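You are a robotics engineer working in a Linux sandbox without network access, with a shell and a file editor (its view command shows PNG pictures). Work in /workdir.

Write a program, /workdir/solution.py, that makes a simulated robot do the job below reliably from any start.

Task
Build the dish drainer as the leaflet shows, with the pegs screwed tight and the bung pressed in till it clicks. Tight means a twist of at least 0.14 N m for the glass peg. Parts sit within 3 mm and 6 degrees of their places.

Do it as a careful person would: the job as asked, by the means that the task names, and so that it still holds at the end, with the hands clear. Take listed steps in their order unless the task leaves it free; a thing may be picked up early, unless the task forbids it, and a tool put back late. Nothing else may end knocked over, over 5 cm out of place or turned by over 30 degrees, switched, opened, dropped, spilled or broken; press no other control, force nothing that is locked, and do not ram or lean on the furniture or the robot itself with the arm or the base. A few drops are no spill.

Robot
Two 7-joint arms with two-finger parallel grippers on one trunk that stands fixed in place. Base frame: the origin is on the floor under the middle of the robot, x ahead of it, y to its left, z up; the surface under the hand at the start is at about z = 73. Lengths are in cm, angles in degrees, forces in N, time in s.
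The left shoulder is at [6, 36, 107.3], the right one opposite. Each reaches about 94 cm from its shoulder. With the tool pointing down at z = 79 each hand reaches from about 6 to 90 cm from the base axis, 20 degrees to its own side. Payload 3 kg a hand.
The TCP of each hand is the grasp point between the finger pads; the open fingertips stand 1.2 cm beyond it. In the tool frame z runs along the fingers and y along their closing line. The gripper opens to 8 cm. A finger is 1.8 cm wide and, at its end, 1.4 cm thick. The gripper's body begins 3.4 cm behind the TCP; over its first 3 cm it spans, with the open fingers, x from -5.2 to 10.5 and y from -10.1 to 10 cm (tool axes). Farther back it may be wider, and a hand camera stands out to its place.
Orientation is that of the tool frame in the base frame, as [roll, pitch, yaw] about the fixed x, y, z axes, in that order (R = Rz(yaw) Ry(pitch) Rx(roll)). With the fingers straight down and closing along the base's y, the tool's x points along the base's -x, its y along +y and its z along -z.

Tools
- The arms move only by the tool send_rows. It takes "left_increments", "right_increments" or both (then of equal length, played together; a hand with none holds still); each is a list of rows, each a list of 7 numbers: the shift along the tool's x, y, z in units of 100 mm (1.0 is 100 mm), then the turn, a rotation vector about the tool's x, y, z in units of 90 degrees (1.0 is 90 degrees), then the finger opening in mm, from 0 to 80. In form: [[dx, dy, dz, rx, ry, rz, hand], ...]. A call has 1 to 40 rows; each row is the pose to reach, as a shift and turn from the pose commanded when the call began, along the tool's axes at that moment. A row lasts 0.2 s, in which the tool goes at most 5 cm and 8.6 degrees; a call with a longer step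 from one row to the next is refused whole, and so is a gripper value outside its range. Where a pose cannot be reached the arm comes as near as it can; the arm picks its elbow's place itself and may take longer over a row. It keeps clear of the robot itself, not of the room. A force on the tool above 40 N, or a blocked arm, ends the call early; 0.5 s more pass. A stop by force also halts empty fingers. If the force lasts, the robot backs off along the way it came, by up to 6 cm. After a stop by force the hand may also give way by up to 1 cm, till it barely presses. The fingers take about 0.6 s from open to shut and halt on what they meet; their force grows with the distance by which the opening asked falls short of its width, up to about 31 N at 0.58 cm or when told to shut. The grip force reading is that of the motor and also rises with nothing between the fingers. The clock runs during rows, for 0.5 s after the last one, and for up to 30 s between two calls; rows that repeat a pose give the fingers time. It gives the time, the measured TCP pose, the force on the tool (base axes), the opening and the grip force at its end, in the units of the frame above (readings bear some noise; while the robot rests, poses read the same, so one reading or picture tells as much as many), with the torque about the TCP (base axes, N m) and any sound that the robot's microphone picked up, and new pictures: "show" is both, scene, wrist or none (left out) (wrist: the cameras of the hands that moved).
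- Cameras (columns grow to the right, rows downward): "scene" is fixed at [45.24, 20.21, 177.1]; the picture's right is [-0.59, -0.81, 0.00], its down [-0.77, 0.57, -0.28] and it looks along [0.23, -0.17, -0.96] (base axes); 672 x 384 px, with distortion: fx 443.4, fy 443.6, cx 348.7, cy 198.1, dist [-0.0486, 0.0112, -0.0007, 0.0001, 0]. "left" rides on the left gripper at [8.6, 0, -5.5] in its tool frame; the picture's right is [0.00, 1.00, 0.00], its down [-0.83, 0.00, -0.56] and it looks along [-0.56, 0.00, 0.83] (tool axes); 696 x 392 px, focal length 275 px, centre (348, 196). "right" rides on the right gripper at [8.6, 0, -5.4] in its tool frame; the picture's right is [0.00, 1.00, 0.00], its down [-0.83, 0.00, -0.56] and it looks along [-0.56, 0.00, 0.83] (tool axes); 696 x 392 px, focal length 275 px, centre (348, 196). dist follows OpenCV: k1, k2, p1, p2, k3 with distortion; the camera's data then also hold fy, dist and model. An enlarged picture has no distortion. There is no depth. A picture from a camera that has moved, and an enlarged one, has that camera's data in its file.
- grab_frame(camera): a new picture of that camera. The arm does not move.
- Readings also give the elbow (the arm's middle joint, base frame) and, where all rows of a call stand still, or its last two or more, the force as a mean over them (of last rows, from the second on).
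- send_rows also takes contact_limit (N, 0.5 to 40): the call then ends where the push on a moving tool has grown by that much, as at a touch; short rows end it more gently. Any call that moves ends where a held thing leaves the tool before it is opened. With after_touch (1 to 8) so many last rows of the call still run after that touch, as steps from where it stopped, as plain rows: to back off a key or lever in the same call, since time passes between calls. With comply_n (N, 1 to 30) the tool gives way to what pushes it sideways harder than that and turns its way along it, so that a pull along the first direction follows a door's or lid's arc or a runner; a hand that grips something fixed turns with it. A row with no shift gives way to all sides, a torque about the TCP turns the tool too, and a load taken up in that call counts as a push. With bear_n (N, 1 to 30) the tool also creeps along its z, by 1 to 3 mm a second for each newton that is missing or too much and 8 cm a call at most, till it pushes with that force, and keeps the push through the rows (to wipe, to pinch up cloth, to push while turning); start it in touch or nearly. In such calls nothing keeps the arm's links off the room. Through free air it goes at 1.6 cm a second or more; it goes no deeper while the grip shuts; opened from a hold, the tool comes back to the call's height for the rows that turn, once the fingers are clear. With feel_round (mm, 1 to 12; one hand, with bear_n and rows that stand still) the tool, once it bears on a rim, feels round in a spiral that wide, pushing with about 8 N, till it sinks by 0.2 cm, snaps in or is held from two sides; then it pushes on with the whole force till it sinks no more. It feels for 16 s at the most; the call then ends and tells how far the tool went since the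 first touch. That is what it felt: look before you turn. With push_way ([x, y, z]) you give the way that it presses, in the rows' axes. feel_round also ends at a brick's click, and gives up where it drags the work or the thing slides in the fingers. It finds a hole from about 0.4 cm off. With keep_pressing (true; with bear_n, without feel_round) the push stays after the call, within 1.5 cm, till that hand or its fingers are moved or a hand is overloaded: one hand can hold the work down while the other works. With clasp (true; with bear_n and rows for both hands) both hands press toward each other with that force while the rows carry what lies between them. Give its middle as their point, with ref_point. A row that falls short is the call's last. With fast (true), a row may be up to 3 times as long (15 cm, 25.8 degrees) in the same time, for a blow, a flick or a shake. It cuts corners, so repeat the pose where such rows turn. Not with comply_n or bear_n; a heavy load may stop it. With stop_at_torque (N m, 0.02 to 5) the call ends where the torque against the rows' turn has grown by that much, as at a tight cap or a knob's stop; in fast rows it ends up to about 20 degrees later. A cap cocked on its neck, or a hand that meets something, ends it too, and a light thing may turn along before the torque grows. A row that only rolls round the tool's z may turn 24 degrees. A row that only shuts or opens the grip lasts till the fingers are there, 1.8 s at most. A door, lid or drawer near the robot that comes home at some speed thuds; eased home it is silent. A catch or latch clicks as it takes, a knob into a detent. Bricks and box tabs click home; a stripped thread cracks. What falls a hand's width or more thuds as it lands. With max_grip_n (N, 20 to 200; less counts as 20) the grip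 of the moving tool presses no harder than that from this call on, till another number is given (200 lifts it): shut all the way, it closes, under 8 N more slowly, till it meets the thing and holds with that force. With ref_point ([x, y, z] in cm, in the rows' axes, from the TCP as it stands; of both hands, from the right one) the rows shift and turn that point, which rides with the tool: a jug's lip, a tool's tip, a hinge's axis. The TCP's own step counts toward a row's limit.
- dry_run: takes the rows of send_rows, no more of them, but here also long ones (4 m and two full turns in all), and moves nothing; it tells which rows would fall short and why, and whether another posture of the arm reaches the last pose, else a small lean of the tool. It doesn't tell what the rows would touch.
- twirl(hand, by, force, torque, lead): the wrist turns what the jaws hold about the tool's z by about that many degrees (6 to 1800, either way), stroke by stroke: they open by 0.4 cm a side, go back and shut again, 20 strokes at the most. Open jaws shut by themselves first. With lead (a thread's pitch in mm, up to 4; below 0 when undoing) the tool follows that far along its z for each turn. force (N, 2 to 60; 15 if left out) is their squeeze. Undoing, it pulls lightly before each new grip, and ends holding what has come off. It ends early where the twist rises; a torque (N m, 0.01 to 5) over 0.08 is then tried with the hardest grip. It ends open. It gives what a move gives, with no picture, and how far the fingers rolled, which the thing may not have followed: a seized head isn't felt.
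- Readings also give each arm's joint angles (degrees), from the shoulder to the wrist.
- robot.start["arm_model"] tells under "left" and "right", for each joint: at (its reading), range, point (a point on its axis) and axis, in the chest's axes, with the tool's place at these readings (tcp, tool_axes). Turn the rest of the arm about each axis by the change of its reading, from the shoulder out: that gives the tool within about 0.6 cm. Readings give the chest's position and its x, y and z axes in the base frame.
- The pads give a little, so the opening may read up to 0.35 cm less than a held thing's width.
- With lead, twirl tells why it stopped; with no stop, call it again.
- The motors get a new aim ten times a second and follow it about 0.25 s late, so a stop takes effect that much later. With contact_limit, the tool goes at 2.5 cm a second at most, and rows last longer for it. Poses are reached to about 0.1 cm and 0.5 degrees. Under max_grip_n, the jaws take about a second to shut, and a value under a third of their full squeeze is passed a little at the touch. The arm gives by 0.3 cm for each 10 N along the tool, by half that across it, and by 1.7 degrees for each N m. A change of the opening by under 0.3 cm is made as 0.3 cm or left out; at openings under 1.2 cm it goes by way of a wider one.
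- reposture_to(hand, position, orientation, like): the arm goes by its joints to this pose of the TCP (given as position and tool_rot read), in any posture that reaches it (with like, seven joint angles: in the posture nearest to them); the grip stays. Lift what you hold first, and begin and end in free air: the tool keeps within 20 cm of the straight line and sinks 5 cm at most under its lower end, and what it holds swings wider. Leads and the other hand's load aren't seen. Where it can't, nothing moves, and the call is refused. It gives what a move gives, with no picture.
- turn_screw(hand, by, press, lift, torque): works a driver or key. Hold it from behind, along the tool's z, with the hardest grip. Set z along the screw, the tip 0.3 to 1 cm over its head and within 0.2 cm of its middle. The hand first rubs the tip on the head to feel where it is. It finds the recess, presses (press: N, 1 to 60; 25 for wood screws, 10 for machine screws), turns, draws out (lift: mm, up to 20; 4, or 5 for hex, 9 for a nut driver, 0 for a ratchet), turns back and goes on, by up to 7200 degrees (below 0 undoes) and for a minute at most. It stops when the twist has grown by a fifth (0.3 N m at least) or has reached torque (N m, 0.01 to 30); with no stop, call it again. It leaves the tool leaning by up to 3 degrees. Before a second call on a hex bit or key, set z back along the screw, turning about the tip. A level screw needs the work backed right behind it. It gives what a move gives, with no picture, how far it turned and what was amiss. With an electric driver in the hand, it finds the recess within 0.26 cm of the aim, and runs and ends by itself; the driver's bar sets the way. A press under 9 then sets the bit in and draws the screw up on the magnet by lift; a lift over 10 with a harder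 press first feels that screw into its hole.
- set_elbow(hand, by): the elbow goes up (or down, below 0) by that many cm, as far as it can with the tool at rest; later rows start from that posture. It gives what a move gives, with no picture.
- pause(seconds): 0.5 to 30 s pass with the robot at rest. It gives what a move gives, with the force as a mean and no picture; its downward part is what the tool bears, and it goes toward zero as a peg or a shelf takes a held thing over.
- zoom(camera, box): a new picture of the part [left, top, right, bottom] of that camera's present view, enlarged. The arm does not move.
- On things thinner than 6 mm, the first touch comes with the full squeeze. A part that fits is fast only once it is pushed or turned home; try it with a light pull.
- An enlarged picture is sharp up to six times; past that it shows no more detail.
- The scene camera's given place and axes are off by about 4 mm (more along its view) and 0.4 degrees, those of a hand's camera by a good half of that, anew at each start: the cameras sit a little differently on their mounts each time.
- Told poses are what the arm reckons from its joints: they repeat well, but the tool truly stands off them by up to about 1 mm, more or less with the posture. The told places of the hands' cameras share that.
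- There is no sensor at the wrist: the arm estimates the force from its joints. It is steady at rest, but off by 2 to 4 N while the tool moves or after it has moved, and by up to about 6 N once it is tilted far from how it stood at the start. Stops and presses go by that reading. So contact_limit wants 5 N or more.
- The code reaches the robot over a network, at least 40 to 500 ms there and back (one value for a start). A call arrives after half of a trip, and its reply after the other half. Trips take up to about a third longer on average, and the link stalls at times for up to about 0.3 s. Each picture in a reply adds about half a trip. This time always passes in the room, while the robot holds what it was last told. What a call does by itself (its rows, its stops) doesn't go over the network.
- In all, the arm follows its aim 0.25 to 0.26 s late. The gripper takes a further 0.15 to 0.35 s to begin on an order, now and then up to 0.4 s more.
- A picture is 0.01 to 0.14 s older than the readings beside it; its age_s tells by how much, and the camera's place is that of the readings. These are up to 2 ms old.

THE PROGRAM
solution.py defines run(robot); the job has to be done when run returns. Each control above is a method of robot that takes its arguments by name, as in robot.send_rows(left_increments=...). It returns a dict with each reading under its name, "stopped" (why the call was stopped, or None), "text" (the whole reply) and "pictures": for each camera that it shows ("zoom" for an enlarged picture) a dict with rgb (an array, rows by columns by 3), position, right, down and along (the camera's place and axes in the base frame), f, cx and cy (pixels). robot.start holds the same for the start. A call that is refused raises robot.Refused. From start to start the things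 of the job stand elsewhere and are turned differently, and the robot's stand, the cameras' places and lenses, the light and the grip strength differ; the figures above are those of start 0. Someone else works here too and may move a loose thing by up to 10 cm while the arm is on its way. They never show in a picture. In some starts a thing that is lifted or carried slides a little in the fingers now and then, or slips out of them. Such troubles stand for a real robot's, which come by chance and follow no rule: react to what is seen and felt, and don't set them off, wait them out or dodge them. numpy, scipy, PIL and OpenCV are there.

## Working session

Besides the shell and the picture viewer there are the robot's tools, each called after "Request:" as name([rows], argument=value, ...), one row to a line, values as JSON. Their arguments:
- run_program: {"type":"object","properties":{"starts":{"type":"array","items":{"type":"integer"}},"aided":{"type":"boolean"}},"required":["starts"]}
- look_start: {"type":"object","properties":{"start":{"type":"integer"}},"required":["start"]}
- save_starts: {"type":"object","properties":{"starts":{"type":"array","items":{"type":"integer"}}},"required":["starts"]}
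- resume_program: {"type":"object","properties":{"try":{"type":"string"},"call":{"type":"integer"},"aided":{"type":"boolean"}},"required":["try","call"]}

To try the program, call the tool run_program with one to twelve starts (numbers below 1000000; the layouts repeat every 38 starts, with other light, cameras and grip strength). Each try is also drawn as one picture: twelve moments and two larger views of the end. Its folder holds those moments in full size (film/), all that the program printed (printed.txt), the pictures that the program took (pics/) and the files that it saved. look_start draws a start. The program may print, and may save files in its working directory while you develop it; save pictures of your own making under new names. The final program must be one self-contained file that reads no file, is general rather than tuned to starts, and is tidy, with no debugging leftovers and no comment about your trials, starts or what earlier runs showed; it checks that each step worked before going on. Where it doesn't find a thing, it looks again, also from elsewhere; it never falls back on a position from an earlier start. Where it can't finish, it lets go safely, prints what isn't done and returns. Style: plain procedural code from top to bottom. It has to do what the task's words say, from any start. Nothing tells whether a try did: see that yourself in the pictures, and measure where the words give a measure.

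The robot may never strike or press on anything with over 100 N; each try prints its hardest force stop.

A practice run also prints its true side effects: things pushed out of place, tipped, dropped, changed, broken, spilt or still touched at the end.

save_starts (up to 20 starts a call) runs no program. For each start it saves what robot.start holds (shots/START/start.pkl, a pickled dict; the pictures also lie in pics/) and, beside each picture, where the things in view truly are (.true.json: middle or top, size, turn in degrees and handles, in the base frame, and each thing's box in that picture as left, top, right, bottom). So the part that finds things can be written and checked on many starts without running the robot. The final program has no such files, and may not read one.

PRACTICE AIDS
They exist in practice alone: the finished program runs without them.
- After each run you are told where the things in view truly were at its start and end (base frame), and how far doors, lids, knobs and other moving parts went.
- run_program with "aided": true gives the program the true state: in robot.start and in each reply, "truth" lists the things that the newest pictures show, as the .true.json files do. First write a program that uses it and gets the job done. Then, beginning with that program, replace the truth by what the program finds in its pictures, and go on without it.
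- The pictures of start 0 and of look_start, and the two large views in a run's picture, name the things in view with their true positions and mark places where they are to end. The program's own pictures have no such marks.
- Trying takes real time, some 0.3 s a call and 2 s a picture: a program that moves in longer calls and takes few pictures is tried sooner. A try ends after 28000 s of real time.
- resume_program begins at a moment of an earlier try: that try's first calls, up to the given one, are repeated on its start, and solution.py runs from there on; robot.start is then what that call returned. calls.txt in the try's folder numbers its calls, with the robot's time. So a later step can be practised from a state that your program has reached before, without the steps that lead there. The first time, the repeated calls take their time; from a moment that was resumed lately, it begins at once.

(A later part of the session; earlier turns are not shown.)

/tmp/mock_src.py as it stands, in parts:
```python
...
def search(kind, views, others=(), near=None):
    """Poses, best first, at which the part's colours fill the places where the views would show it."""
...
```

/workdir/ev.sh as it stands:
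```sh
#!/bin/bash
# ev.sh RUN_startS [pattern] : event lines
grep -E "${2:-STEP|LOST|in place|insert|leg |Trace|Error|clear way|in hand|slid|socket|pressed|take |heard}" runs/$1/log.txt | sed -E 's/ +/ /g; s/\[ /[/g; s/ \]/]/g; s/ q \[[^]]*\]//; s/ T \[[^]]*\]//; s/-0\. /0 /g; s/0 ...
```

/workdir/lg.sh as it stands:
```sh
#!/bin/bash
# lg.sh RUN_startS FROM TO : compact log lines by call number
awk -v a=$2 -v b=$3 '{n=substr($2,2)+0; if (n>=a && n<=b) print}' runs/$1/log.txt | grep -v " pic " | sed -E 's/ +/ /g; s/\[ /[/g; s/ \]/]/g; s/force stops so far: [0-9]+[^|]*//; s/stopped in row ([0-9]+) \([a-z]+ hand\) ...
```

```bash
cd /workdir; ./ev.sh 013_start0 "STEP|LOST|in place|insert|leg |Trace|clear way|pressed|heard" 120 | head -120
```

```text
#37 leg rail right 10.7 True [70.88 -22.56 75.83 0.01 -7.5 0 0.09] [76.98 0.56 77.36 7.5 0.01 0 90.09]
#50 insert rail short 2.88 of 2.9
#52 insert wiggled short 1.14
#53 insert rail short -0.03 of 2.9
#54 insert pushed short -0.03 0
#57 in place rail q0.96 [0.05 0.01 -0.06 -0.15 0.09 -0.09]
#57 STEP 0 rail
#57 leg rail right 7.8 True [83.05 -29.76 75.83 0 0 0 5.51] [65.89 5.49 77.43 0 0 0 90.27]
#70 insert rail short -0.02 of 2.9
#71 insert pushed short -0.02 0
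#74 in place rail q0.98 [-0.01 0.01 0 -0.14 -0.04 0.03]
#74 STEP 1 rail
#74 leg peg right 4.0 True [66.77 -34.87 81.53 0 0 0 1.07] [76.93 -7.8 85.57 0 0 0 15.26]
#87 insert peg short -0.18 of 0.5
#92 in place peg q0.77 [-0.01 -0.01 -0.11 0.02 -0.14 -0.01]
#92 STEP 2 peg
#92 leg peg right 8.5 False [61.02 -34.86 81.53 0.07 7.5 0 -0.51] [50.53 -9.38 80.47 -3.75 6.5 0 30]
#104 leg peg left 4.0 True [50.5 -9.4 80.47 0 0 0 -45.] [76.83 12.7 85.56 0 0 0 -14.66]
#116 insert peg short -0.23 of 0.5
#121 in place peg q0.68 [0.01 0 -0.16 -0.06 0.06 0]
#121 STEP 3 peg
#121 leg peg right 4.0 True [72.59 -34.87 81.31 0 -0.34 0 -0.91] [66.06 -7.97 85.54 0 0 0 29.98]
#132 insert peg short -0.21 of 0.5
#137 in place peg q0.82 [-0.01 0 -0.16 0.14 -0.06 -0]
#137 STEP 4 peg
#137 leg peg right 4.2 True [78.35 -34.82 81.32 -0.63 -0.33 0 6.23] [66. 12.66 85.57 0 0 0 44.79]
#147 insert peg short -0.20 of 0.5
#152 in place peg q0.83 [-0.01 0.01 -0.12 -0.02 -0.11 0.01]
#152 STEP 5 peg
#152 leg hoop left 4.2 True [79.5 33. 82.98 0 0 0 0.2] [71.41 -3.99 84.82 0 0 0 -0.15]
#164 insert hoop short 0.02 of 1.4
#165 insert pushed short -0.00 0
#168 in place hoop q0.94 [0 0 -0.06 -0.13 -0.04 0.06]
#168 STEP 6 hoop
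#168 leg hoop left 4.2 True [79.52 29.8 82.96 0 0 0 0.08] [71.48 -0.87 84.73 0 0 0 -0.27]
#178 insert hoop short 0.11 of 1.4
#179 insert pushed short 0.11 0
#182 in place hoop q0.94 [0 0 -0.19 -2.35 -0.03 0.03]
#182 STEP 7 hoop
#182 leg hoop left 4.2 True [79.52 26.61 82.94 0 0 0 0.03] [71.5 2.34 84.67 0 0 0 -0.34]
#193 insert hoop short 0.13 of 1.4
#194 insert pushed short 0.12 0
#197 in place hoop q0.94 [0 0 -0.05 0.05 -0.03 0.13]
#197 STEP 8 hoop
#197 leg hoop left 5.2 True [79.52 23.4 82.93 0 0 0 -0.02] [71.54 5.53 84.67 0 0 0 -0.36]
#209 insert hoop short 0.12 of 1.4
#210 insert pushed short 0.11 0
#213 in place hoop q0.97 [-0.01 0 0.01 0.12 -0.08 -0.33]
#213 STEP 9 hoop
#213 leg hoop left 5.1 True [79.51 20.19 82.92 0 0 0 0.02] [71.5 8.75 84.65 0 0 0 -0.26]
#225 insert hoop short 0.11 of 1.4
#226 insert pushed short 0.11 0
#229 in place hoop q0.98 [-0.01 0.01 -0.11 -4.16 -0.07 -0.11]
#229 STEP 10 hoop
#236 leg bung right 8.3 True [75.37 -38.57 76.44 0.01 -0.1 0 -8.09] [65.61 -13.32 77.05 0 0 0 -60.29]
#246 insert bung short 0.81 of 0.8
#247 r 18 [65.55 -13.27 77.21] y-60 t0 e [0 0 1.42] [0 0 0] F [2. 2.3 1.2] w 2.25 contact=22 heard: snap | TOUCH 17
#247 insert pushed short 0.12 1
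#250 in place bung q0.80 [-0.01 0.01 0.06 -0.12 -0.14 0]
#250 STEP 11 bung
#250 leg holder left 10.1 False [61.26 32.19 82.37 0 0 0 60.93] [51.48 -1.4 81.37 0 0 0 -0]
#263 leg holder right 5.3 True [51.48 -1.4 81.37 0 0 0 0] [74.15 -13.19 82.95 0 0 0 -0.26]
#274 insert corner dipped 0.33
#276 insert corner dipped 0.42
#278 insert holder short 1.09 of 1.15
#280 insert wiggled short 0.01
#280 insert holder short 0.01 of 1.15
#283 in place holder q0.79 [-0.03 0.02 -0.06 -0.52 0.17 0.17]
#283 STEP 12 holder
#283 leg divider right 8.8 True [64.09 21.45 84.27 -0.97 -15.12 0 -0.23] [74.16 -13.1 85.14 -0.06 -15. 0 -0.24]
#293 insert divider short 0.04 of 8.6
#296 in place divider q1.00 [-0.01 0 -0.05 -0.07 -0.6 0.05]
#296 STEP 13 divider
#299 in place hoop q0.98 [0 0.01 0.03 -5.03 0 -0.17]
#299 in place hoop q0.96 [0 0.01 0.02 -0.13 0.04 0.09]
#299 in place hoop q1.00 [0 0 0.11 0.01 0 -0.25]
#299 in place hoop q0.96 [0 0.01 0.1 -0.16 -0.01 0.15]
#299 in place hoop q0.98 [0 0.01 0.15 -4.59 0.01 -0.15]
#317 in place hoop q0.98 [0 0.01 0.01 -4.91 0 -0.17]
#317 in place hoop q1.00 [0 0 0.05 -0.13 0.02 0.08]
#317 in place hoop q0.92 [0 0 0.16 4.8 -0.03 -0.21]
#317 in place hoop q1.00 [0 0 0.06 4.74 0.02 -0.23]
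#317 in place hoop q0.96 [0 0.01 0.15 -5.1 0.01 -0.19]
#349 in place hoop q0.96 [0 0.01 0.02 -4.93 -0.01 -0.2]
#349 in place hoop q0.98 [0 0 0.02 -0.18 0.07 0.07]
#349 in place hoop q0.94 [0 0 0.17 4.8 -0.03 -0.21]
#349 in place hoop q1.00 [0 0 0.06 4.71 0.03 -0.21]
#349 in place hoop q0.95 [0 -0.01 0.04 0.1 0 -0.22]
#374 in place hoop q0.98 [0 0.01 -0.03 -4.95 0 -0.18]
#374 in place hoop q0.94 [0 0 0 -0.19 0.08 0.09]
#374 in place hoop q0.94 [-0.01 0 0.18 4.66 -0.06 -0.2]
#374 in place hoop q0.96 [0 0.01 0.11 -3.83 0 -0.16]
#374 in place hoop q1.00 [0 0.01 0.15 -5.14 0 -0.15]
```

```bash
cd /workdir; ./lg.sh 013_start0 299 349 150 | head -70
```

```text
904.2 #299 base q1.00 [-0.08 0.03 -0.01 0 0 0.08] [-0.03 0.3 -0.02 0 0 -0.28]
904.2 #299 in place hoop q0.98 [0 0.01 0.03 -5.03 0 -0.17]
904.2 #299 in place hoop q0.96 [0 0.01 0.02 -0.13 0.04 0.09]
904.2 #299 in place hoop q1.00 [0 0 0.11 0.01 0 -0.25]
904.2 #299 in place hoop q0.96 [0 0.01 0.1 -0.16 -0.01 0.15]
904.2 #299 in place hoop q0.98 [0 0.01 0.15 -4.59 0.01 -0.15]
907.0 #300 l 3 [71.52 8.07 88.58] y-0 t0 e [0.04 0 -0.09] [-0.1 0.1 -0.1] F [0 -2.1 -0.3] w 2.02 fast=True 
907.8 #301 l 1 [71.52 8.08 87.81] y-0 t0 e [0.04 0.01 0.14] [-0.1 0 -0.1] F [0.9 -0.8 0.6] w 2.02 
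909.5 #302 l 7 [71.52 8.09 86.05] y-0 t0 e [0.04 0.02 1.38] [-0.1 0.1 -0.1] F [0.8 -1.5 2.6] w 2.02 contact=8 TOUCH 6
910.7 #303 l 1 [71.51 8.09 86.05] y-0 t0 e [-0.01 0 0] [0.4 -0.3 0] F [-1.1 -0.9 0.8] w 0.0 
912.0 #304 l 4 [71.52 8.83 86.09] y-0 t0 e [0.01 -0.02 0.04] [0 0 0] F [0.6 -2.7 0.7] w 0.0 contact=8 
913.2 #305 l 1 [71.52 8.83 86.09] y-0 t0 e [0 0 0] [0 0 0] F [0.6 -2.7 0.8] w 2.0 
914.8 #306 l 5 [71.47 8.84 93.96] y-0 t0 e [-0.04 0.03 -0.13] [0 0 -0] F [0.6 -1.6 -0.5] w 2.0 
917.0 #307 l 7 [52.89 41.56 102.94] y0 t0 e [-0.11 -0.07 -0.03] [-0.1 -0.1 0.2] F [1.5 -0.9 0.7] w 2.0 fast=True 
919.4 #308 r 8 [71.44 -1.41 88.85] y-0 t0 e [-0.01 0.06 0.05] [0.1 0 0.2] F [0 0.1 0.6] w 1.96 fast=True 
920.2 #309 r 1 [71.45 -1.45 87.88] y-1 t0 e [0 0.02 0.08] [0.1 0.1 -0.3] F [1.1 0 -0.9] w 1.96 
922.0 #310 r 7 [71.48 -1.49 86.12] y-0 t0 e [0.03 -0.02 1.32] [-0.3 -0.3 0.1] F [0.7 0.9 -0.6] w 1.96 contact=8 TOUCH 6
923.2 #311 r 1 [71.46 -1.48 86.13] y-0 t0 e [-0.02 0.01 0.01] [0.2 0.2 0.1] F [1.2 0.4 -1.2] w 0.0 
924.6 #312 r 4 [71.51 -0.83 86.14] y-0 t0 e [0.05 -0.05 0.14] [0 0 0] F [1.3 -0.5 0.4] w 0.0 contact=8 
926.2 #313 r 1 [71.5 -0.83 86.14] y-0 t0 e [-0.01 0 0] [0 0 0] F [0.7 -0.6 -1.4] w 2.0 
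927.6 #314 r 4 [71.5 -0.79 93.89] y-0 t0 e [0.01 0.03 -0.25] [0 0.1 -0.1] F [2.1 0.3 0.5] w 2.0 
929.8 #315 r 8 [52.91 -44.36 103.06] y-0 t0 e [-0.09 0.01 0.09] [-0.1 -0.1 -0.1] F [0.2 -0.6 -0.3] w 2.0 fast=True 
932.0 #316 l 7 [62.82 2.45 95.46] y-0 t8 e [-0.06 0.02 0.01] [0.2 -0.1 -0.1] F [1.3 -2.5 0.2] w 8.0 fast=True 
932.0 #317 base q1.00 [0.03 -0.04 0 0 0 0.02] [0 0.26 -0.03 0 0 -0.26]
932.0 #317 in place hoop q0.98 [0 0.01 0.01 -4.91 0 -0.17]
932.0 #317 in place hoop q1.00 [0 0 0.05 -0.13 0.02 0.08]
932.0 #317 in place hoop q0.92 [0 0 0.16 4.8 -0.03 -0.21]
932.0 #317 in place hoop q1.00 [0 0 0.06 4.74 0.02 -0.23]
932.0 #317 in place hoop q0.96 [0 0.01 0.15 -5.1 0.01 -0.19]
935.0 #318 l 3 [71.46 8.07 88.64] y-0 t0 e [-0.05 0.02 -0.01] [0 0.2 -0] F [0.9 -1.5 -0.2] w 1.96 fast=True 
935.9 #319 l 1 [71.49 7.98 87.66] y-0 t0 e [-0.02 -0.07 0.01] [-0.3 -0.2 -0] F [1. -2.2 0.6] w 1.96 
937.8 #320 l 7 [71.53 7.96 86.03] y-0 t0 e [0.02 -0.09 1.38] [-0.3 0 -0] F [0.3 -1.2 0.8] w 1.96 contact=8 TOUCH 6
939.0 #321 l 1 [71.52 7.96 86.04] y-0 t0 e [-0.01 0 0.01] [0 0 0] F [0.6 -1.2 2.1] w 0.0 
940.4 #322 l 4 [71.53 8.79 86.03] y-0 t0 e [0.01 0.09 -0.03] [0 -0.1 0] F [1. -2.4 0.6] w 0.0 contact=8 
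941.6 #323 l 1 [71.54 8.78 86.03] y-0 t0 e [0.01 -0.01 0] [0.3 0.4 -0] F [0 -1.8 0.4] w 2.0 
943.2 #324 l 5 [71.47 8.78 94.] y-0 t0 e [-0.09 0 -0.03] [0 0 -0] F [1.9 -2.2 0] w 2.0 
944.4 #325 l 2 [71.54 6.28 88.85] y-0 t0 e [0.03 -0.02 0.04] [0.1 -0.3 -0] F [1.3 -1.1 0] w 2.0 fast=True 
945.2 #326 l 1 [71.59 6.33 87.76] y-0 t0 e [0.08 0.03 -0.05] [-0.1 0.3 -0] F [-0.5 -1.3 1.2] w 2.0 
947.0 #327 l 6 [71.53 6.25 86.04] y0 t0 e [0.02 -0.05 1.23] [0.1 -0.3 0.4] F [1.5 -1.8 2.5] w 2.0 contact=8 TOUCH 6
948.9 #328 l 1 [71.5 6.34 86.04] y0 t0 e [-0.03 0.09 0] [0 0 0] F [0.9 -1.3 2.7] w 0.0 
950.3 #329 l 4 [71.52 5.68 86.04] y0 t0 e [0.03 0.05 0.13] [0 -0.1 0.1] F [0.2 -0.6 4.3] w 0.0 contact=8 
951.5 #330 l 1 [71.51 5.61 86.03] y0 t0 e [-0.01 -0.07 -0.01] [0.1 0 0.1] F [0.6 0.3 4.4] w 2.0 
952.8 #331 l 4 [71.45 5.64 93.82] y0 t0 e [-0.04 0.04 -0.21] [-0.2 0 -0.1] F [0.9 -1.3 0.1] w 2.0 
955.1 #332 l 7 [53.19 41.75 102.99] y-0 t0 e [0.19 0.12 0.02] [0 0 -0.1] F [0.1 -2.1 -0.1] w 2.0 fast=True 
957.3 #333 r 8 [71.41 -3.28 88.7] y0 t0 e [-0.06 0.02 -0] [-0.2 0.1 0.2] F [0.9 -1. -0.1] w 2.0 fast=True 
958.1 #334 r 1 [71.61 -3.38 87.71] y-1 t0 e [0.14 -0.08 0.01] [-0.1 -0.1 -0.4] F [1.5 -0.1 1.1] w 2.0 
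960.0 #335 r 7 [71.59 -3.35 86.1] y-0 t0 e [0.12 -0.05 1.4] [0.2 -0.2 0.1] F [2.6 -0.1 1.1] w 2.0 contact=8 TOUCH 6
961.1 #336 r 1 [71.58 -3.35 86.13] y-0 t0 e [-0.01 0 0.03] [0 0 0] F [2.1 0 0.7] w 0.0 
962.5 #337 r 4 [71.54 -4.01 86.14] y-0 t0 e [-0.04 0.05 0.04] [0 -0.1 -0] F [1.5 0.8 2.6] w 0.0 contact=8 
963.7 #338 r 1 [71.53 -4.01 86.1] y-0 t0 e [-0.01 0 -0.04] [0.1 0.1 0] F [1.1 0.4 2.1] w 2.0 
965.3 #339 r 5 [71.49 -4.06 93.99] y-0 t0 e [-0.03 -0.03 -0.11] [-0.1 0 -0.1] F [1.2 -0.1 -1.8] w 2.0 
966.5 #340 r 2 [71.5 -1.57 88.87] y-0 t0 e [0.02 0.01 0.08] [-0.1 0 -0] F [2.4 -0.3 -0.2] w 2.0 fast=True 
967.3 #341 r 1 [71.5 -1.57 87.77] y-0 t0 e [0.02 0.01 -0.02] [-0.2 0 -0] F [1.7 -0.4 1.] w 2.0 
969.0 #342 r 6 [71.54 -1.55 86.14] y-0 t0 e [0.06 0.03 1.35] [0.1 -0.1 0.1] F [1.2 0.6 -0.5] w 2.0 contact=8 TOUCH 6
970.2 #343 r 1 [71.54 -1.56 86.13] y-0 t0 e [0 -0.01 -0.01] [0.1 0 -0.1] F [1.2 0.6 -1.1] w 0.0 
971.6 #344 r 4 [71.48 -0.78 86.13] y-0 t0 e [-0.06 0.01 0.11] [0 0 0] F [1.5 -0.2 1.7] w 0.0 contact=8 
972.8 #345 r 1 [71.46 -0.75 86.05] y-0 t0 e [-0.02 0.03 -0.08] [-0.1 0 -0] F [1.8 0.4 2.4] w 2.0 
974.2 #346 r 4 [71.47 -0.85 93.96] y-0 t0 e [0.02 -0.09 -0.09] [0.1 0 0.1] F [2.2 -1. -1.8] w 2.0 
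976.4 #347 r 8 [53.1 -44.41 103.] y0 t0 e [0.1 -0.04 0.03] [0.3 0.1 -0] F [2.5 0.4 1.] w 2.0 fast=True 
978.5 #348 l 7 [62.89 2.49 95.48] y-0 t8 e [-0.02 0.1 0.04] [-0.1 0.1 0.1] F [0.7 -0.6 0.8] w 8.0 fast=True 
978.5 #349 base q0.99 [-0.02 0 0 0 0 -0.01] [-0.02 0.26 -0.02 0 0 -0.27]
978.5 #349 in place hoop q0.96 [0 0.01 0.02 -4.93 -0.01 -0.2]
978.5 #349 in place hoop q0.98 [0 0 0.02 -0.18 0.07 0.07]
978.5 #349 in place hoop q0.94 [0 0 0.17 4.8 -0.03 -0.21]
978.5 #349 in place hoop q1.00 [0 0 0.06 4.71 0.03 -0.21]
978.5 #349 in place hoop q0.95 [0 -0.01 0.04 0.1 0 -0.22]
```

```bash
cd /workdir; for s in 0 2 4 5 8 10 15 18; do echo "== $s"; grep "in place hoop" runs/013_start$s/log.txt | sed -E 's/\[ */[/; s/ +/ /g' | awk '{if($2!=p){printf "| %s ",$2; p=$2}; printf "%s ",$10}'; echo; done
```

```text
== 0
| #168 -0.13 | #182 -2.35 | #197 0.05 | #213 0.12 | #229 -4.16 | #299 -5.03 -0.13 0.01 -0.16 -4.59 | #317 -4.91 -0.13 4.8 4.74 -5.1 | #349 -4.93 -0.18 4.8 4.71 0.1 | #374 -4.95 -0.19 4.66 -3.83 -5.14 
== 2
| #212 -0.08 | #228 0.02 | #244 -3.47 | #258 0.36 | #274 0.27 | #436 0.08 -5.08 -0.11 0.06 -0.08 | #445 -0.04 3.88 -0.01 0. 4.96 | #461 0.05 -5.13 -0.03 -4.2 4.9 | #484 0.01 -5.11 -0.1 -5.12 -3.1 
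== 4
| #196 0.14 | #211 -0.03 | #226 -0.24 | #261 -4.43 | #275 0.05 | #362 0.05 -5.25 -0.17 -0.34 0.32 | #371 -4.64 -5.33 -0.17 -0.39 0.25 | #387 -4.72 -5.29 -0.11 -0.27 0.31 | #403 -4.62 -5.33 -0.17 -0.38 0.24 
== 5
| #165 -0.05 | #179 -5.19 | #195 0.02 | #211 -0.07 | #225 -0.18 | #295 -0.4 0.43 -0.31 -0.31 -5.15 | #304 -0.44 0.39 4.66 -0.35 -0.07 | #313 -0.52 0.44 -5.18 -0.35 -5.22 | #329 -0.36 0.34 4.77 -0.26 -0.01 
== 8
| #219 -2.95 | #235 -2.36 | #249 -4.19 | #264 -4.6 | #280 0.31 
== 10
| #169 4.97 | #183 -0.37 | #199 -3.12 | #215 4.37 | #229 -4. | #290 5.12 -5.11 -4.96 4.94 -0.16 | #322 -4.83 -3.74 0.31 -0.14 -4.93 | #347 2.85 -2.95 -5.01 -0.15 -4.93 | #380 -0.14 0.27 -4.95 -0.13 0.6 
== 15
| #187 0.39 | #203 -3.6 | #217 0.38 | #231 3.71 | #251 0.19 | #622 5.11 0.31 -4.92 0.24 0.6 | #640 4.13 0.3 -4.87 4.93 -5.11 | #672 5.18 0.33 0.21 -0.55 0.39 | #683 -3.2 0.32 0.36 4.8 0.44 
== 18
| #165 -4.58 | #181 0.11 | #195 0.11 | #210 -0.03 | #226 0.14 
```

View /workdir/runs/013_start0/film.png

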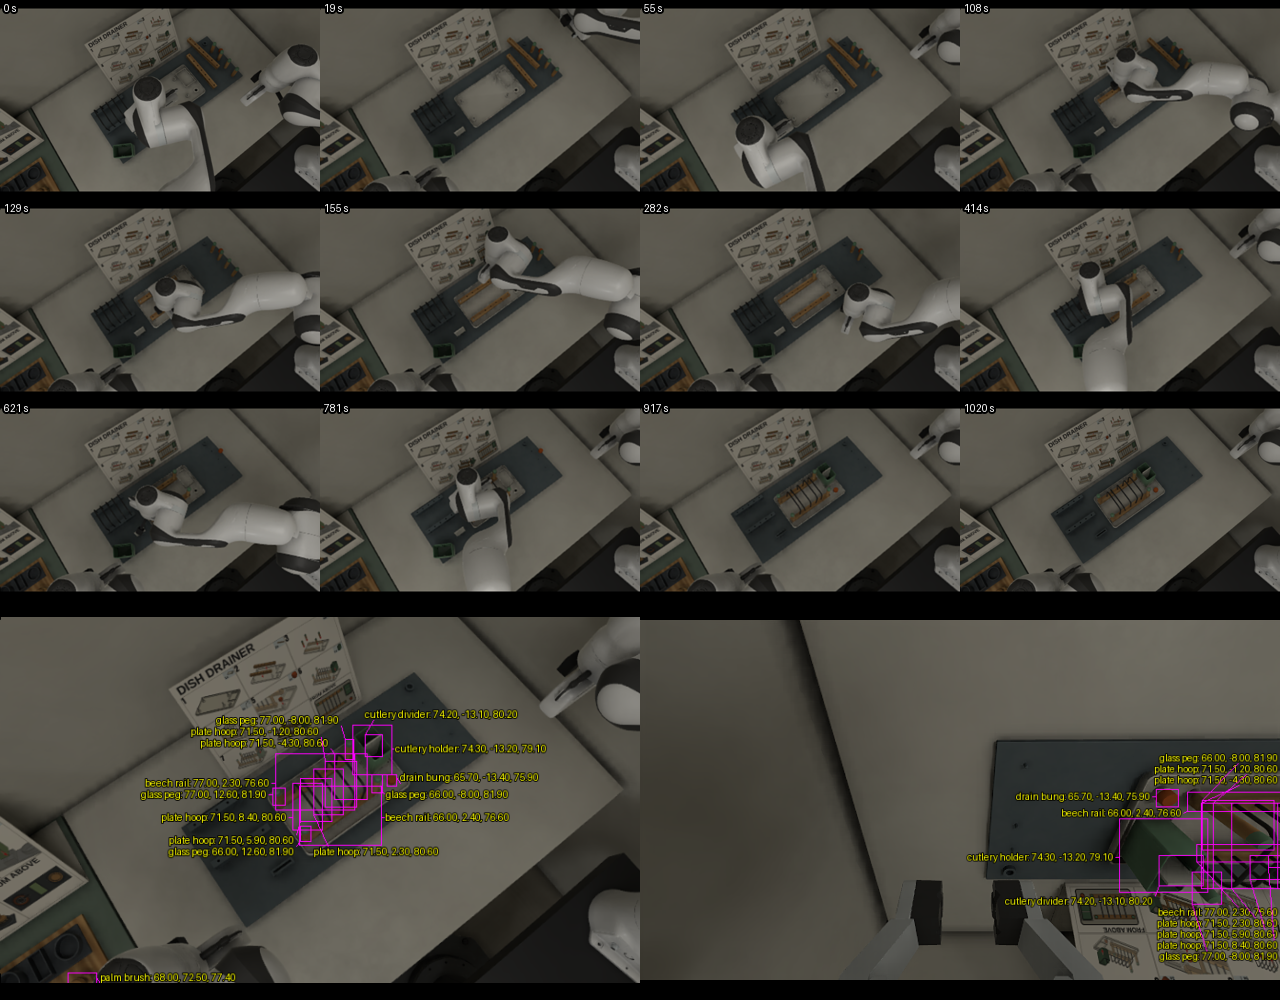

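```bash
cd /workdir; cat > t31.py <<'E'
import re,sys,numpy as np
def vec(l,k):
    m=re.search(k+r' ?\[([^\]]*)\]',l); return np.array(m[1].split(),float)
for s in (0,2,4,5,8,10,15,18):
    L=open(f'runs/013_start{s}/log.txt').read().split('\n')
    for i,l in enumerate(L):
        if 'STEP' in l and 'hoop' in l:
            j=max(k for k in range(i) if 'insert pushed' in L[k]); h=max(k for k in range(j) if 'in hand' in L[k])
            mv=[x for x in L[j-4:i] if ' e [' in x]
            a=[x for x in L[:j] if ' e [' in x][-1]; b=[x for x in L[j:i] if ' e [' in x]
            r=[x for x in L[j:i] if 'in place' in x][-1]
            print(s,a.split()[2],'inhand',vec(L[h],'q\d.\d\d')[[0,2,3,4]],'F',vec(a,' F'),'w',a.split(' w ')[1].split()[0],'TOUCH' if 'stopped' in a else '     ',L[j].split()[-2],'open F',vec(b[0],' F'),vec(b[0],' e'),'=>',vec(r,'q\d.\d\d')[3])
E
python3 t31.py 2>&1 | sed -E 's/ +/ /g'
```

```text
/workdir/t31.py:12: SyntaxWarning: invalid escape sequence '\d'
 print(s,a.split()[2],'inhand',vec(L[h],'q\d.\d\d')[[0,2,3,4]],'F',vec(a,' F'),'w',a.split(' w ')[1].split()[0],'TOUCH' if 'stopped' in a else ' ',L[j].split()[-2],'open F',vec(b[0],' F'),vec(b[0],' e'),'=>',vec(r,'q\d.\d\d')[3])
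/workdir/t31.py:12: SyntaxWarning: invalid escape sequence '\d'
 print(s,a.split()[2],'inhand',vec(L[h],'q\d.\d\d')[[0,2,3,4]],'F',vec(a,' F'),'w',a.split(' w ')[1].split()[0],'TOUCH' if 'stopped' in a else ' ',L[j].split()[-2],'open F',vec(b[0],' F'),vec(b[0],' e'),'=>',vec(r,'q\d.\d\d')[3])
0 l inhand [ 0.03 -0.03 -0.82 0.12] F [ 0.8 -0.6 2.2] w 0.46 TOUCH -0.00 open F [ 0.2 -1.8 0.8] [-0.04 0.05 0.03] => -0.13
0 l inhand [ 0.02 -0.03 0.32 -0.1 ] F [ 1.1 -1.6 1.7] w 0.46 TOUCH 0.11 open F [ 1.1 -1.4 0.9] [ 0. 0.01 -0.01] => -2.35
0 l inhand [ 0.02 -0.02 -0.47 0.2 ] F [ 1. -2. 0.7] w 0.48 TOUCH 0.12 open F [ 0.4 -0.7 -0.6] [-0.02 0.16 -0.01] => 0.05
0 l inhand [ 0.03 -0. 0.01 0.02] F [ 1.1 -1.4 0.5] w 0.46 TOUCH 0.11 open F [ 0.8 -1.5 0.1] [ 0. 0. -0.01] => 0.12
0 l inhand [ 0. -0.04 -0.53 -0.5 ] F [ 0.4 -1.2 0.9] w 0.48 TOUCH 0.11 open F [ 0.8 -1.7 0.3] [-0.08 0.05 0. ] => -4.16
2 l inhand [-0.04 -0.01 -0.31 -1.43] F [-0.1 0.1 -0.1] w 0.48 TOUCH 0.30 open F [-0.5 -0.1 -0.6] [ 0. 0.01 -0.01] => -0.08
2 l inhand [-0.02 0.02 -0.35 -0.05] F [-2.8 -0.6 -0.6] w 0.48 TOUCH 0.25 open F [ 0.3 -0.6 -0.6] [ 0.02 0.13 -0.03] => 0.02
2 l inhand [-0.03 -0.02 -0.37 -0.18] F [-2.6 0.4 1. ] w 0.48 TOUCH 0.16 open F [-0.4 0. -0.6] [ 0.02 0.08 -0.12] => -3.47
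2 l inhand [ 0.01 0.04 0.25 -0.72] F [0.3 0.6 0.3] w 0.48 TOUCH 0.25 open F [ 0.5 0.4 -0.4] [ 0.01 0. -0.01] => 0.36
2 l inhand [ 0. 0.06 0.09 -0.06] F [-0.5 1.2 0. ] w 0.48 TOUCH 0.10 open F [-0.3 0.2 -0.3] [-0.04 0.09 0.01] => 0.27
4 l inhand [-0.02 0.06 0.43 -0.24] F [-1.6 0.2 3. ] w 0.46 TOUCH 0.14 open F [-0.6 0.7 2.7] [0. 0.01 0. ] => 0.14
4 l inhand [ 0.02 0.02 -0.07 -0.84] F [-0.1 1.2 4.4] w 0.46 TOUCH 0.06 open F [-0.4 1.2 4.1] [ 0. 0. -0.01] => -0.03
4 l inhand [-0.01 0.06 0.14 0.35] F [0.3 0.9 2.1] w 0.46 TOUCH 0.16 open F [0. 0.7 1.8] [0. 0. 0.] => -0.24
4 l inhand [-0. 0.04 1.82 -0.34] F [ 0. -0.5 0.5] w 0.46 TOUCH 0.20 open F [-0.2 -0.3 0.6] [-0.05 0.09 -0.03] => -4.43
4 l inhand [-0.02 0.04 0.38 -0.28] F [0.7 1. 1.7] w 0.46 TOUCH 0.14 open F [1.2 0.3 0.7] [-0.03 0.09 -0.01] => 0.05
5 l inhand [ 0.03 0.02 -0.61 -0.43] F [-1.3 2.3 2.2] w 0.46 TOUCH 0.12 open F [-0.6 1.8 2.5] [-0.08 0.1 -0.03] => -0.05
5 l inhand [ 0.05 0.05 -0.95 -0.33] F [-1.5 1.4 2.2] w 0.46 TOUCH 0.10 open F [-1. 1.2 1.8] [-0.06 0.07 0. ] => -5.19
5 l inhand [ 0.03 0.02 -0.4 -0.57] F [-0.8 2.7 3.6] w 0.46 TOUCH 0.12 open F [-0.6 1.6 3. ] [ 0.08 0.08 -0.02] => 0.02
5 l inhand [ 0.01 0.02 -0.57 -0.51] F [-0.3 1.6 2.6] w 0.46 TOUCH 0.06 open F [0.2 1.2 1.9] [-0.06 0.08 -0.01] => -0.07
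5 l inhand [-0. 0.01 -0.4 -0.37] F [-1.5 0.8 3.5] w 0.46 TOUCH 0.10 open F [-1.8 0.7 2.3] [0.09 0.09 0.01] => -0.18
8 l inhand [ 0.03 0.01 -0.71 -0.18] F [1.1 0.3 2.5] w 0.47 TOUCH 0.14 open F [0.8 0.3 1.9] [-0.05 0.08 -0.01] => -2.95
8 l inhand [0.03 0.04 1. 0.34] F [1.1 0. 2.9] w 0.47 TOUCH 0.19 open F [0.8 0. 2. ] [-0.06 0.07 0. ] => -2.36
8 l inhand [0.01 0.02 0.93 0.31] F [ 0.7 -0.2 2. ] w 0.47 TOUCH 0.18 open F [ 0.5 -0.2 1.5] [-0.03 0.08 0.01] => -4.19
8 l inhand [ 0.03 0.01 0.71 -0.35] F [ 0.1 -0.1 2.3] w 0.47 TOUCH 0.14 open F [ 0.2 -0.3 1.8] [-0.03 0.09 -0.02] => -4.6
8 l inhand [ 0.01 0.01 -0.2 -0.26] F [-0.1 -0.5 3. ] w 0.47 TOUCH 0.17 open F [-0.2 -1. 2.1] [-0.04 0.08 -0.01] => 0.31
10 l inhand [0.01 0.02 0.64 0.39] F [0.4 0.8 2.5] w 0.46 TOUCH 0.14 open F [0.5 1.2 2.5] [0.04 0.1 0.02] => 4.97
10 l inhand [-0.01 0.03 0.28 0.31] F [0.9 0.8 1.3] w 0.46 TOUCH 0.13 open F [0.8 0.1 0.6] [-0.08 0.15 0.01] => -0.37
10 l inhand [ 0.04 0.01 -0.2 0.03] F [-0.3 2.3 0.1] w 0.46 TOUCH 0.10 open F [0.2 1.6 0.3] [-0.07 0.07 -0.01] => -3.12
10 l inhand [-0.01 0. -0.03 -0.03] F [-0.1 0.7 1.4] w 0.46 TOUCH 0.13 open F [-0.1 0.5 2.1] [0.06 0.09 0. ] => 4.37
10 l inhand [-0.02 -0. 0.18 -0.11] F [-1.4 0.9 1.6] w 0.46 TOUCH 0.11 open F [0.2 1.1 1.7] [-0.05 0.14 -0.04] => -4.0
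15 l inhand [-0.03 0.05 0.41 0.14] F [ 0.5 -0.2 0.5] w 0.48 TOUCH 0.22 open F [ 0. -0.3 -0.2] [ 0. 0.12 -0.01] => 0.39
15 l inhand [-0.01 0.06 1.21 0.18] F [-1.9 -2.6 -0.4] w 0.44 TOUCH 0.19 open F [-1.1 -1.4 -1.1] [-0.07 0.08 -0.01] => -3.6
15 l inhand [-0.01 0.04 0.4 -0.06] F [-1.2 -0.3 0.6] w 0.48 TOUCH 0.10 open F [-1.1 -0.4 0.4] [0.02 0.09 0.01] => 0.38
15 l inhand [-0. 0.04 0.72 -0.12] F [-1.8 0.4 0.2] w 0.44 TOUCH 0.12 open F [-1.6 0.4 -0.5] [ 0. 0. -0.01] => 3.71
15 l inhand [ 0. 0.02 -0.02 -0.29] F [-0.3 -0.9 -0.2] w 0.48 TOUCH 0.06 open F [-1.6 -0.4 -0.4] [-0.12 0.08 0. ] => 0.19
18 l inhand [-0.02 0.04 -0.64 -0.91] F [-1.2 -0.8 -0.7] w 0.45 TOUCH 0.15 open F [ 0.5 -0.8 -1.1] [ 0.08 0.04 -0.01] => -4.58
18 l inhand [-0. 0.05 -0.2 -0.05] F [1.2 0.4 0. ] w 0.45 TOUCH 0.13 open F [ 1.2 0.5 -0.6] [-0.02 0.12 -0.01] => 0.11
18 l inhand [-0. 0.04 -0.02 -0.43] F [ 1.5 -0.8 -0.7] w 0.45 TOUCH 0.09 open F [ 1. -1.5 -1.2] [-0.07 0.08 -0.01] => 0.11
18 l inhand [-0.02 0.03 -0.06 -0.38] F [ 0.7 0.1 -1.3] w 0.45 TOUCH 0.13 open F [ 0.9 -1.5 -0.9] [0.03 0.14 0. ] => -0.03
18 l inhand [-0. 0.04 -0.61 -0.49] F [ 0.8 -0.6 -1. ] w 0.45 TOUCH 0.08 open F [ 1.4 -0.7 -1.6] [ 0. -0.01 0. ] => 0.14
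```

```bash
cd /workdir; ./ev.sh 013_start3 "STEP|LOST|in place|insert|leg |Trace|clear way|pressed|heard|take|find peg|twirl|stopped: |force on" 170 | sed -n '14,75p'
```

```text
#58 in place rail q0.94 [-0.01 0.04 0.01 -0.32 0.1 0.03]
#58 STEP 0 rail
#58 leg rail right 23.3 False [77.58 -18.42 75.91 -0.01 7.5 0 0.1] [43.52 25.29 74.89 -6.5 3.75 0 60]
#62 take rail right q1.00 [0.04 -0.02 0.02 -0.01 -0.03 -0.01] [67.49 -18.46 73.98]
#72 leg rail right 5.9 True [38.45 16.52 74.75 0 0 0 60] [61.1 11.85 77.38 0 0 0 89.89]
#75 take rail right q0.99 [0.22 0.04 0.01 0 0.19 -0.39] [38.53 16.73 72.96]
#84 r 24 [61.03 12.01 78.71] y90 t0 e [0.02 0.05 1.81] [0.4 0 -0.2] F [2.6 0.8 -0.2] w 2.18 contact=7 TOUCH 16
#84 insert rail short 1.41 of 2.9
#86 insert wiggled short -0.03
#86 insert rail short -0.03 of 2.9
#87 r 7 [61.05 12. 77.27] y90 t1 e [0 0.01 0.8] [0 0 -0] F [1.9 -1.3 0.6] w 2.18 contact=12 TOUCH 7
#87 insert pushed short -0.03 0
#90 in place rail q0.98 [0 0 0 -0.03 0.24 -0.04]
#90 STEP 1 rail
#90 leg peg right 4.0 True [67.47 -24.88 81.46 0 0 0 11.06] [72.08 1.75 85.44 0 0 0 30.11]
#92 take peg right q0.90 [-0.05 -0.07 0 0.14 0.04 0.24] [67.51 -24.95 73.96]
#100 r 8 [72.08 1.58 85.85] y30 t0 e [-0.02 0 0.8] [0 0 -0] F [1.5 -1.6 0.5] w 1.77 contact=7 TOUCH 5
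#100 insert peg short 0.40 of 0.5
#102 insert wiggled short -0.13
#102 insert peg short -0.13 of 0.5
#103 r 0 [72.22 1.59 85.07] y-80 t0 e [0 0 0] [0 0 0] F [1.4 -2.5 0.9] w 2.89 twirl fingers rolled: 1010.0 | strokes: 7
#104 r 0 [72.36 1.56 84.94] y12 t0 e [0 0 0] [0 0 0] F [1.8 -0.8 -0.4] w 2.86 twirl fingers rolled: 442.0 | strokes: 5 | stopped: the twist at the wrist rose to the torqu
#107 in place peg q0.79 [-0.01 0.01 -0.09 0.04 -0.13 -0]
#107 STEP 2 peg
#107 leg peg left 6.1 True [55.95 -24.9 81.46 0 0 0 -43.54] [72.13 22.17 85.48 0 0 0 -14.62]
#110 take peg left q0.92 [0.05 -0.01 -0.01 0.07 0.11 -1.33] [55.96 -24.85 73.95]
#114 l 5 [55.68 -19.62 96.01] y-41 t1 e [-0.15 0.3 -2.2] [0.7 -0.9 -0.7] F [-3.1 0.7 2.2] w 3.16 stopped in row 5 (right hand): the force on the tool passed its limit at 
#122 find peg 1.56 [55.93 -24.92 78.25] [0 0 1.] yaw -158.8
#129 find peg 1.33 [56.01 -24.95 78.25] [0 0 1.] yaw -164.5
#129 leg peg left 6.2 True [56.01 -24.95 81.45 0 0 0 -44.54] [72.13 22.17 85.48 0 0 0 -14.62]
#132 take peg left q0.91 [0 -0.05 -0.01 0.07 -0.09 0.99] [56. -24.9 73.94]
#143 find peg 1.53 [55.92 -24.93 78.25] [0 0 1.] yaw -161.5
#150 find peg 1.43 [55.97 -24.95 78.25] [0 0 1.] yaw -174.0
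#150 leg peg left 6.1 True [55.97 -24.95 81.45 0 0 0 -54.02] [72.13 22.17 85.48 0 0 0 -14.62]
#153 take peg left q0.92 [-0.06 -0.05 -0.01 0.12 -0.05 -0.91] [56.02 -24.89 73.94]
#164 find peg 1.53 [55.9 -24.94 78.25] [0 0 1.] yaw -166.7
#170 find peg 1.38 [55.97 -24.96 78.25] [0 0 1.] yaw -173.6
#170 leg peg left 6.1 True [55.97 -24.96 81.45 0 0 0 -53.63] [72.13 22.17 85.48 0 0 0 -14.62]
#173 take peg left q0.91 [0 -0.14 -0.01 0.1 -0.1 2.26] [55.96 -24.82 73.94]
#184 find peg 1.51 [55.92 -24.95 78.25] [0 0 1.] yaw -163.1
#191 find peg 1.36 [55.97 -24.96 78.25] [0 0 1.] yaw -172.4
#191 leg peg left 6.1 True [55.97 -24.96 81.45 0 0 0 -52.36] [72.13 22.17 85.48 0 0 0 -14.62]
#194 take peg left q0.89 [-0.08 -0.07 -0.01 0.06 -0.1 -0.47] [56.04 -24.87 73.94]
#205 find peg 1.53 [55.93 -24.92 78.25] [0 0 1.] yaw -159.3
#212 find peg 1.61 [55.93 -24.96 78.18] [0.01 0.01 1.] yaw -171.2
#212 leg peg left 6.1 True [55.95 -24.94 81.38 -0.37 0.39 0 -51.18] [72.13 22.17 85.48 0 0 0 -14.62]
#215 take peg left q0.89 [-0.16 -0.04 0 -0.2 0.23 -0.11] [56.05 -24.92 73.88]
#226 find peg 1.51 [55.92 -24.93 78.25] [0 0 1.] yaw -150.1
#233 find peg 1.32 [56. -24.95 78.25] [0 0 1.] yaw -173.1
#233 leg peg left 6.2 True [56. -24.95 81.45 0 0 0 -53.1] [72.13 22.17 85.48 0 0 0 -14.62]
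#236 take peg left q0.91 [-0.02 -0.05 -0.01 0.11 -0.09 0.01] [56.01 -24.9 73.94]
#240 l 5 [55.79 -19.76 95.53] y-50 t0 e [0.08 0.15 -2.73] [0.1 -0.3 -0.1] F [-0.2 1.7 -0.3] w 3.16 stopped in row 5 (right hand): the force on the tool passed its limit a
#248 find peg 1.55 [55.93 -24.93 78.25] [0 0 1.] yaw -170.0
#255 find peg 1.60 [55.94 -24.94 78.17] [0 0 1.] yaw -162.1
#255 leg peg left 6.1 True [55.95 -24.93 81.37 -0.18 0.23 0 -57.12] [72.13 22.17 85.48 0 0 0 -14.62]
#258 take peg left q0.90 [-0.12 0.06 0 -0.05 0.08 -0.49] [56.06 -24.97 73.86]
#270 find peg 1.57 [55.92 -24.93 78.25] [0 0 1.] yaw -159.8
#277 find peg 1.36 [56.02 -24.95 78.25] [0 0 1.] yaw -166.2
#277 leg peg left 6.2 True [56.02 -24.95 81.45 0 0 0 -46.24] [72.13 22.17 85.48 0 0 0 -14.62]
#280 take peg left q0.88 [0.02 -0.09 -0.01 0.1 -0.08 0.12] [55.98 -24.87 73.94]
#292 find peg 1.51 [55.94 -24.91 78.25] [0 0 1.] yaw -160.0
#299 find peg 1.35 [55.99 -24.97 78.25] [0 0 1.] yaw -175.9
```

```bash
cd /workdir; awk '{n=substr($2,2)+0; if (n>=107 && n<=115 || n>=130 && n<=136) print}' runs/013_start3/log.txt | grep -v " pic " | sed -E 's/ +/ /g; s/ T \[[^]]*\]//' | cut -c1-420
```

```text
302.8 #107 base q1.00 [ 0.13 -0.12 0.01 -0. -0. 0.32] [ 0.26 -0.22 0.03 -0. 0. 0.31]
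302.8 #107 in place peg q0.79 [-0.01 0.01 -0.09 0.04 -0.13 -0. ]
302.8 #107 STEP 2 peg
302.8 #107 CHECKPOINT s2 call 107
302.8 #107 leg peg left 6.1 True [ 55.95 -24.9 81.46 0. 0. -0. -43.54] [ 72.13 22.17 85.48 -0. 0. 0. -14.62]
306.1 #108 r 8 [ 52.94 -34.49 102.94] y0 t0 e [-0.06 -0.04 -0.01] [ 0.1 -0.2 0.1] F [ 3.2 -0.3 0.9] w 3.16 q [ 8 -10 -6 137 -1 53 3 8 -37 140] fast=True 
309.3 #109 l 13 [ 55.67 -19.83 90.31] y-41 t0 e [-0.28 5.07 0.85] [-0. -0. 2.9] F [-1.7 2.2 1.2] w 3.16 q [ 33 49 22 73 -18 62 16 28 18 122] fast=True left hand out of reach, approached as far as the arm can: row 12 (row 12: the arm would meet the other arm; short by 5.1 cm and 3.0 degrees)
309.3 #110 take peg left q0.92 [ 0.05 -0.01 -0.01 0.07 0.11 -1.33] [ 55.96 -24.85 73.95]
310.5 #111 l 2 [ 55.84 -19.92 90.21] y-41 t0 e [-0.13 4.91 5.76] [ 0.1 -0.1 4.3] F [-0.5 1.1 1.6] w 3.16 q [ 34 49 22 73 -18 62 16 28 18 122] left hand out of reach, approached as far as the arm can: row 1 (row 1: the arm would meet the other arm; short by 3.7 cm and 2.0 degrees)
311.4 #112 l 21 [ 55.83 -19.92 90.21] y-41 t0 e [-0.14 4.92 8.76] [ 0.1 -0.1 4.3] F [-0.4 1.3 1.6] w 3.16 q [ 34 49 22 73 -18 62 16 28 18 122] contact=8 left hand out of reach, approached as far as the arm can: row 1 (row 1: the arm would meet the other arm; short by 0.5 cm and 0.0 degrees)
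312.3 #113 l 1 [ 55.83 -19.92 90.21] y-41 t0 e [0. 0. 0.] [0. 0. 0.] F [-0.3 1.3 1.5] w 3.16 q [ 34 49 22 73 -18 62 16 28 18 122] 
314.2 #114 l 5 [ 55.68 -19.62 96.01] y-41 t1 e [-0.15 0.3 -2.2 ] [ 0.7 -0.9 -0.7] F [-3.1 0.7 2.2] w 3.16 q [ 33 45 23 72 -18 67 16 27 18 124] stopped in row 5 (right hand): the force on the tool passed its limit at 40 N (the readings are from after the stop) (hand on the other arm); the commanded pose is now the measured one
315.4 #115 l 0 [ 55.63 -19.61 95.95] y-41 t1 e [0. 0. 0.] [0. 0. 0.] F [-3.1 3.7 0.2] w 3.16 q [ 41 43 10 72 -8 66 11 26 17 125] set_elbow left hand out of reach, approached as far as the arm can: row 1
339.8 #130 r 6 [ 52.98 -34.49 102.99] y-0 t0 e [-0.02 -0.04 0.04] [-0. -0.1 -0.1] F [1.8 0. 1. ] w 7.99 q [ 12 -11 -10 137 -2 54 4 8 -37 140] fast=True 
343.6 #131 l 13 [ 55.73 -19.94 90.17] y-41 t0 e [-0.28 5.01 0.72] [0.1 0.1 3.1] F [1.1 0.6 3.6] w 3.16 q [ 42 47 9 73 -8 61 11 27 16 123] fast=True left hand out of reach, approached as far as the arm can: row 12 (row 12: the arm would meet the other arm; short by 5.0 cm and 3.0 degrees)
343.6 #132 take peg left q0.91 [-0. -0.05 -0.01 0.07 -0.09 0.99] [ 56. -24.9 73.94]
344.8 #133 l 2 [ 55.74 -19.95 90.18] y-41 t0 e [-0.28 4.93 5.74] [0.2 0.1 2.1] F [1.1 0.8 3.7] w 3.16 q [ 42 47 9 73 -8 61 11 27 16 123] left hand out of reach, approached as far as the arm can: row 1 (row 1: the arm would meet the other arm; short by 3.8 cm and 1.0 degrees)
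345.6 #134 l 21 [ 55.73 -19.95 90.18] y-41 t0 e [-0.28 4.94 8.74] [0.2 0.1 2.1] F [1. 0.8 3.5] w 3.16 q [ 42 47 9 73 -8 61 11 27 16 123] contact=8 left hand out of reach, approached as far as the arm can: row 1 (row 1: the arm would meet the other arm; short by 0.4 cm and 0.0 degrees)
346.6 #135 l 1 [ 55.73 -19.95 90.18] y-41 t0 e [0. 0. 0.] [0. 0. 0.] F [1. 0.8 3.7] w 3.16 q [ 42 47 9 73 -8 61 11 27 16 123] 
348.2 #136 l 5 [ 55.67 -19.73 95.77] y-42 t1 e [-0.07 0.23 -2.41] [ 0.5 -0.8 -0.5] F [ -2.6 5.8 -11.2] w 3.16 q [ 42 43 9 72 -8 66 10 26 16 125] left hand out of reach, approached as far as the arm can: row 5 (row 5: the arm would meet the other arm; short by 1.7 cm and 0.0 degrees)
```

```bash
cd /workdir; ./ev.sh 013_start9 "STEP|LOST|base q|leg |Trace|clear way|find base" 150 | tail -22; ./ev.sh 013_start12 "STEP|LOST|leg |Trace|clear way|find base" 150 | tail -12; for s in 2 15; do ./ev.sh 013_start$s "STEP|leg peg|clear way" 150 | sed -n 1,14p; done
```

```text
#3 find base q0.97 [76.24 8.66 73.74 0 0 0.2]
#45 find base q1.00 [72.4 8.49 74.02 0 0 -0.05]
#45 leg rail right 11.7 False [77.48 -12.69 75.82 0 0 0 -0.17] [55.51 0.54 74.8 0 0 0 90]
#58 leg rail left 6.5 True [55.51 0.54 74.8 0 0 0 -90] [77.9 11.99 77.42 0 0 0 -90.05]
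#69 base q1.00 [0.19 -0.11 0.01 0 0 -0.04] [-3.93 -0.14 0.03 0 0 -0.05]
#80 base q1.00 [0.11 -0.09 0.01 0 0 0.07] [-3.82 -0.24 0.04 0 0 0.03]
#80 STEP 0 rail
#80 clear way peg [77.5 -24.92 78.32] True
#93 leg rail right 6.5 True [77.5 -18.49 75.82 0 0 0 -0.17] [67.2 11.79 77.44 0 0 0 89.98]
#102 base q1.00 [-0.1 0.07 0 0 0 0.1] [-3.92 -0.17 0.04 0 0 0.13]
#110 base q1.00 [0.1 0.14 -0.01 0 0 0.35] [-3.83 -0.03 0.03 0 0 0.48]
#110 STEP 1 rail
#110 clear way bung [64.5 -28.99 75.12] True
#123 clear way peg [71.73 -24.91 78.32] True
#3 find base q0.66 [76.45 8.96 73.86 0 0 0.04]
#45 find base q1.00 [72.46 8.49 74.04 0 0 0.12]
#45 leg rail right 11.7 False [77.49 -12.74 75.78 0 0 0 -0.09] [55.49 0.55 74.77 0 0 0 90]
#58 leg rail left 6.5 True [55.49 0.55 74.77 0 0 0 -90] [77.95 12. 77.44 0 0 0 -89.88]
#78 STEP 0 rail
#78 clear way peg [83.25 -24.97 78.28] True
#91 leg rail right 8.9 True [86.06 -18.69 75.47 0.44 -14.99 0 1.67] [67.15 10.53 77.12 15. 0.09 0 90.35]
#103 find base q0.61 [72.65 8.57 74.05 0 0 0.09]
#111 STEP 1 rail
#111 clear way peg [77.49 -24.97 78.28] True
#124 clear way peg [65.96 -24.97 78.28] True
#75 STEP 0 rail
#75 clear way peg [77.67 -29.96 77.99] True
#106 STEP 1 rail
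#106 leg peg right 7.2 True [55.48 11.54 80.41 0 0 0 45.] [78.3 -3.19 85.46 0 0 0 30.65]
#121 STEP 2 peg
#121 leg peg right 8.1 False [66.02 -29.96 81.18 0.01 0.04 0 9.4] [55.48 -4.46 80.41 0 0 0 30]
#133 leg peg left 4.0 True [55.48 -4.46 80.41 0 0 0 -45.] [77.99 17.26 85.46 0 0 0 -14.71]
#149 STEP 3 peg
#149 leg peg right 4.0 True [71.83 -29.95 81.19 0.03 0.01 0 1.46] [66.96 -3.52 85.45 0 0 0 30.35]
#165 STEP 4 peg
#165 leg peg right 8.6 False [83.46 -29.93 81.18 0 0 0 -0.1] [55.48 -4.46 80.41 0 0 0 30]
#177 leg peg left 4.1 True [55.48 -4.46 80.41 0 0 0 -45.] [66.79 17.01 85.47 0 0 0 -14.45]
#195 STEP 5 peg
#212 STEP 6 hoop
#64 STEP 0 rail
#64 clear way peg [77.6 -39.96 78.02] True
#94 STEP 1 rail
#94 leg peg right 4.2 True [56.52 -6.46 80.5 0 0 0 30] [79.81 -13.15 85.47 0 0 0 14.34]
#111 STEP 2 peg
#111 leg peg right 11.0 False [66.02 -39.92 81.3 0.04 0.45 0 -7.91] [56.52 -6.46 80.5 0 0 0 30]
#123 leg peg left 7.0 True [56.52 -6.46 80.5 0 0 0 -45.] [79.94 7.36 85.5 0 0 0 -15.65]
#140 STEP 3 peg
#140 leg peg right 4.1 True [71.79 -39.95 81.29 0 0.01 0 -7.98] [68.71 -13.23 85.54 0 0 0 14.42]
#156 STEP 4 peg
#156 leg peg right 4.3 True [83.39 -39.93 81.24 -0.62 -0.56 0 2.93] [68.83 7.39 85.5 0 0 0 29.09]
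#171 STEP 5 peg
#187 STEP 6 hoop
#203 STEP 7 hoop
```

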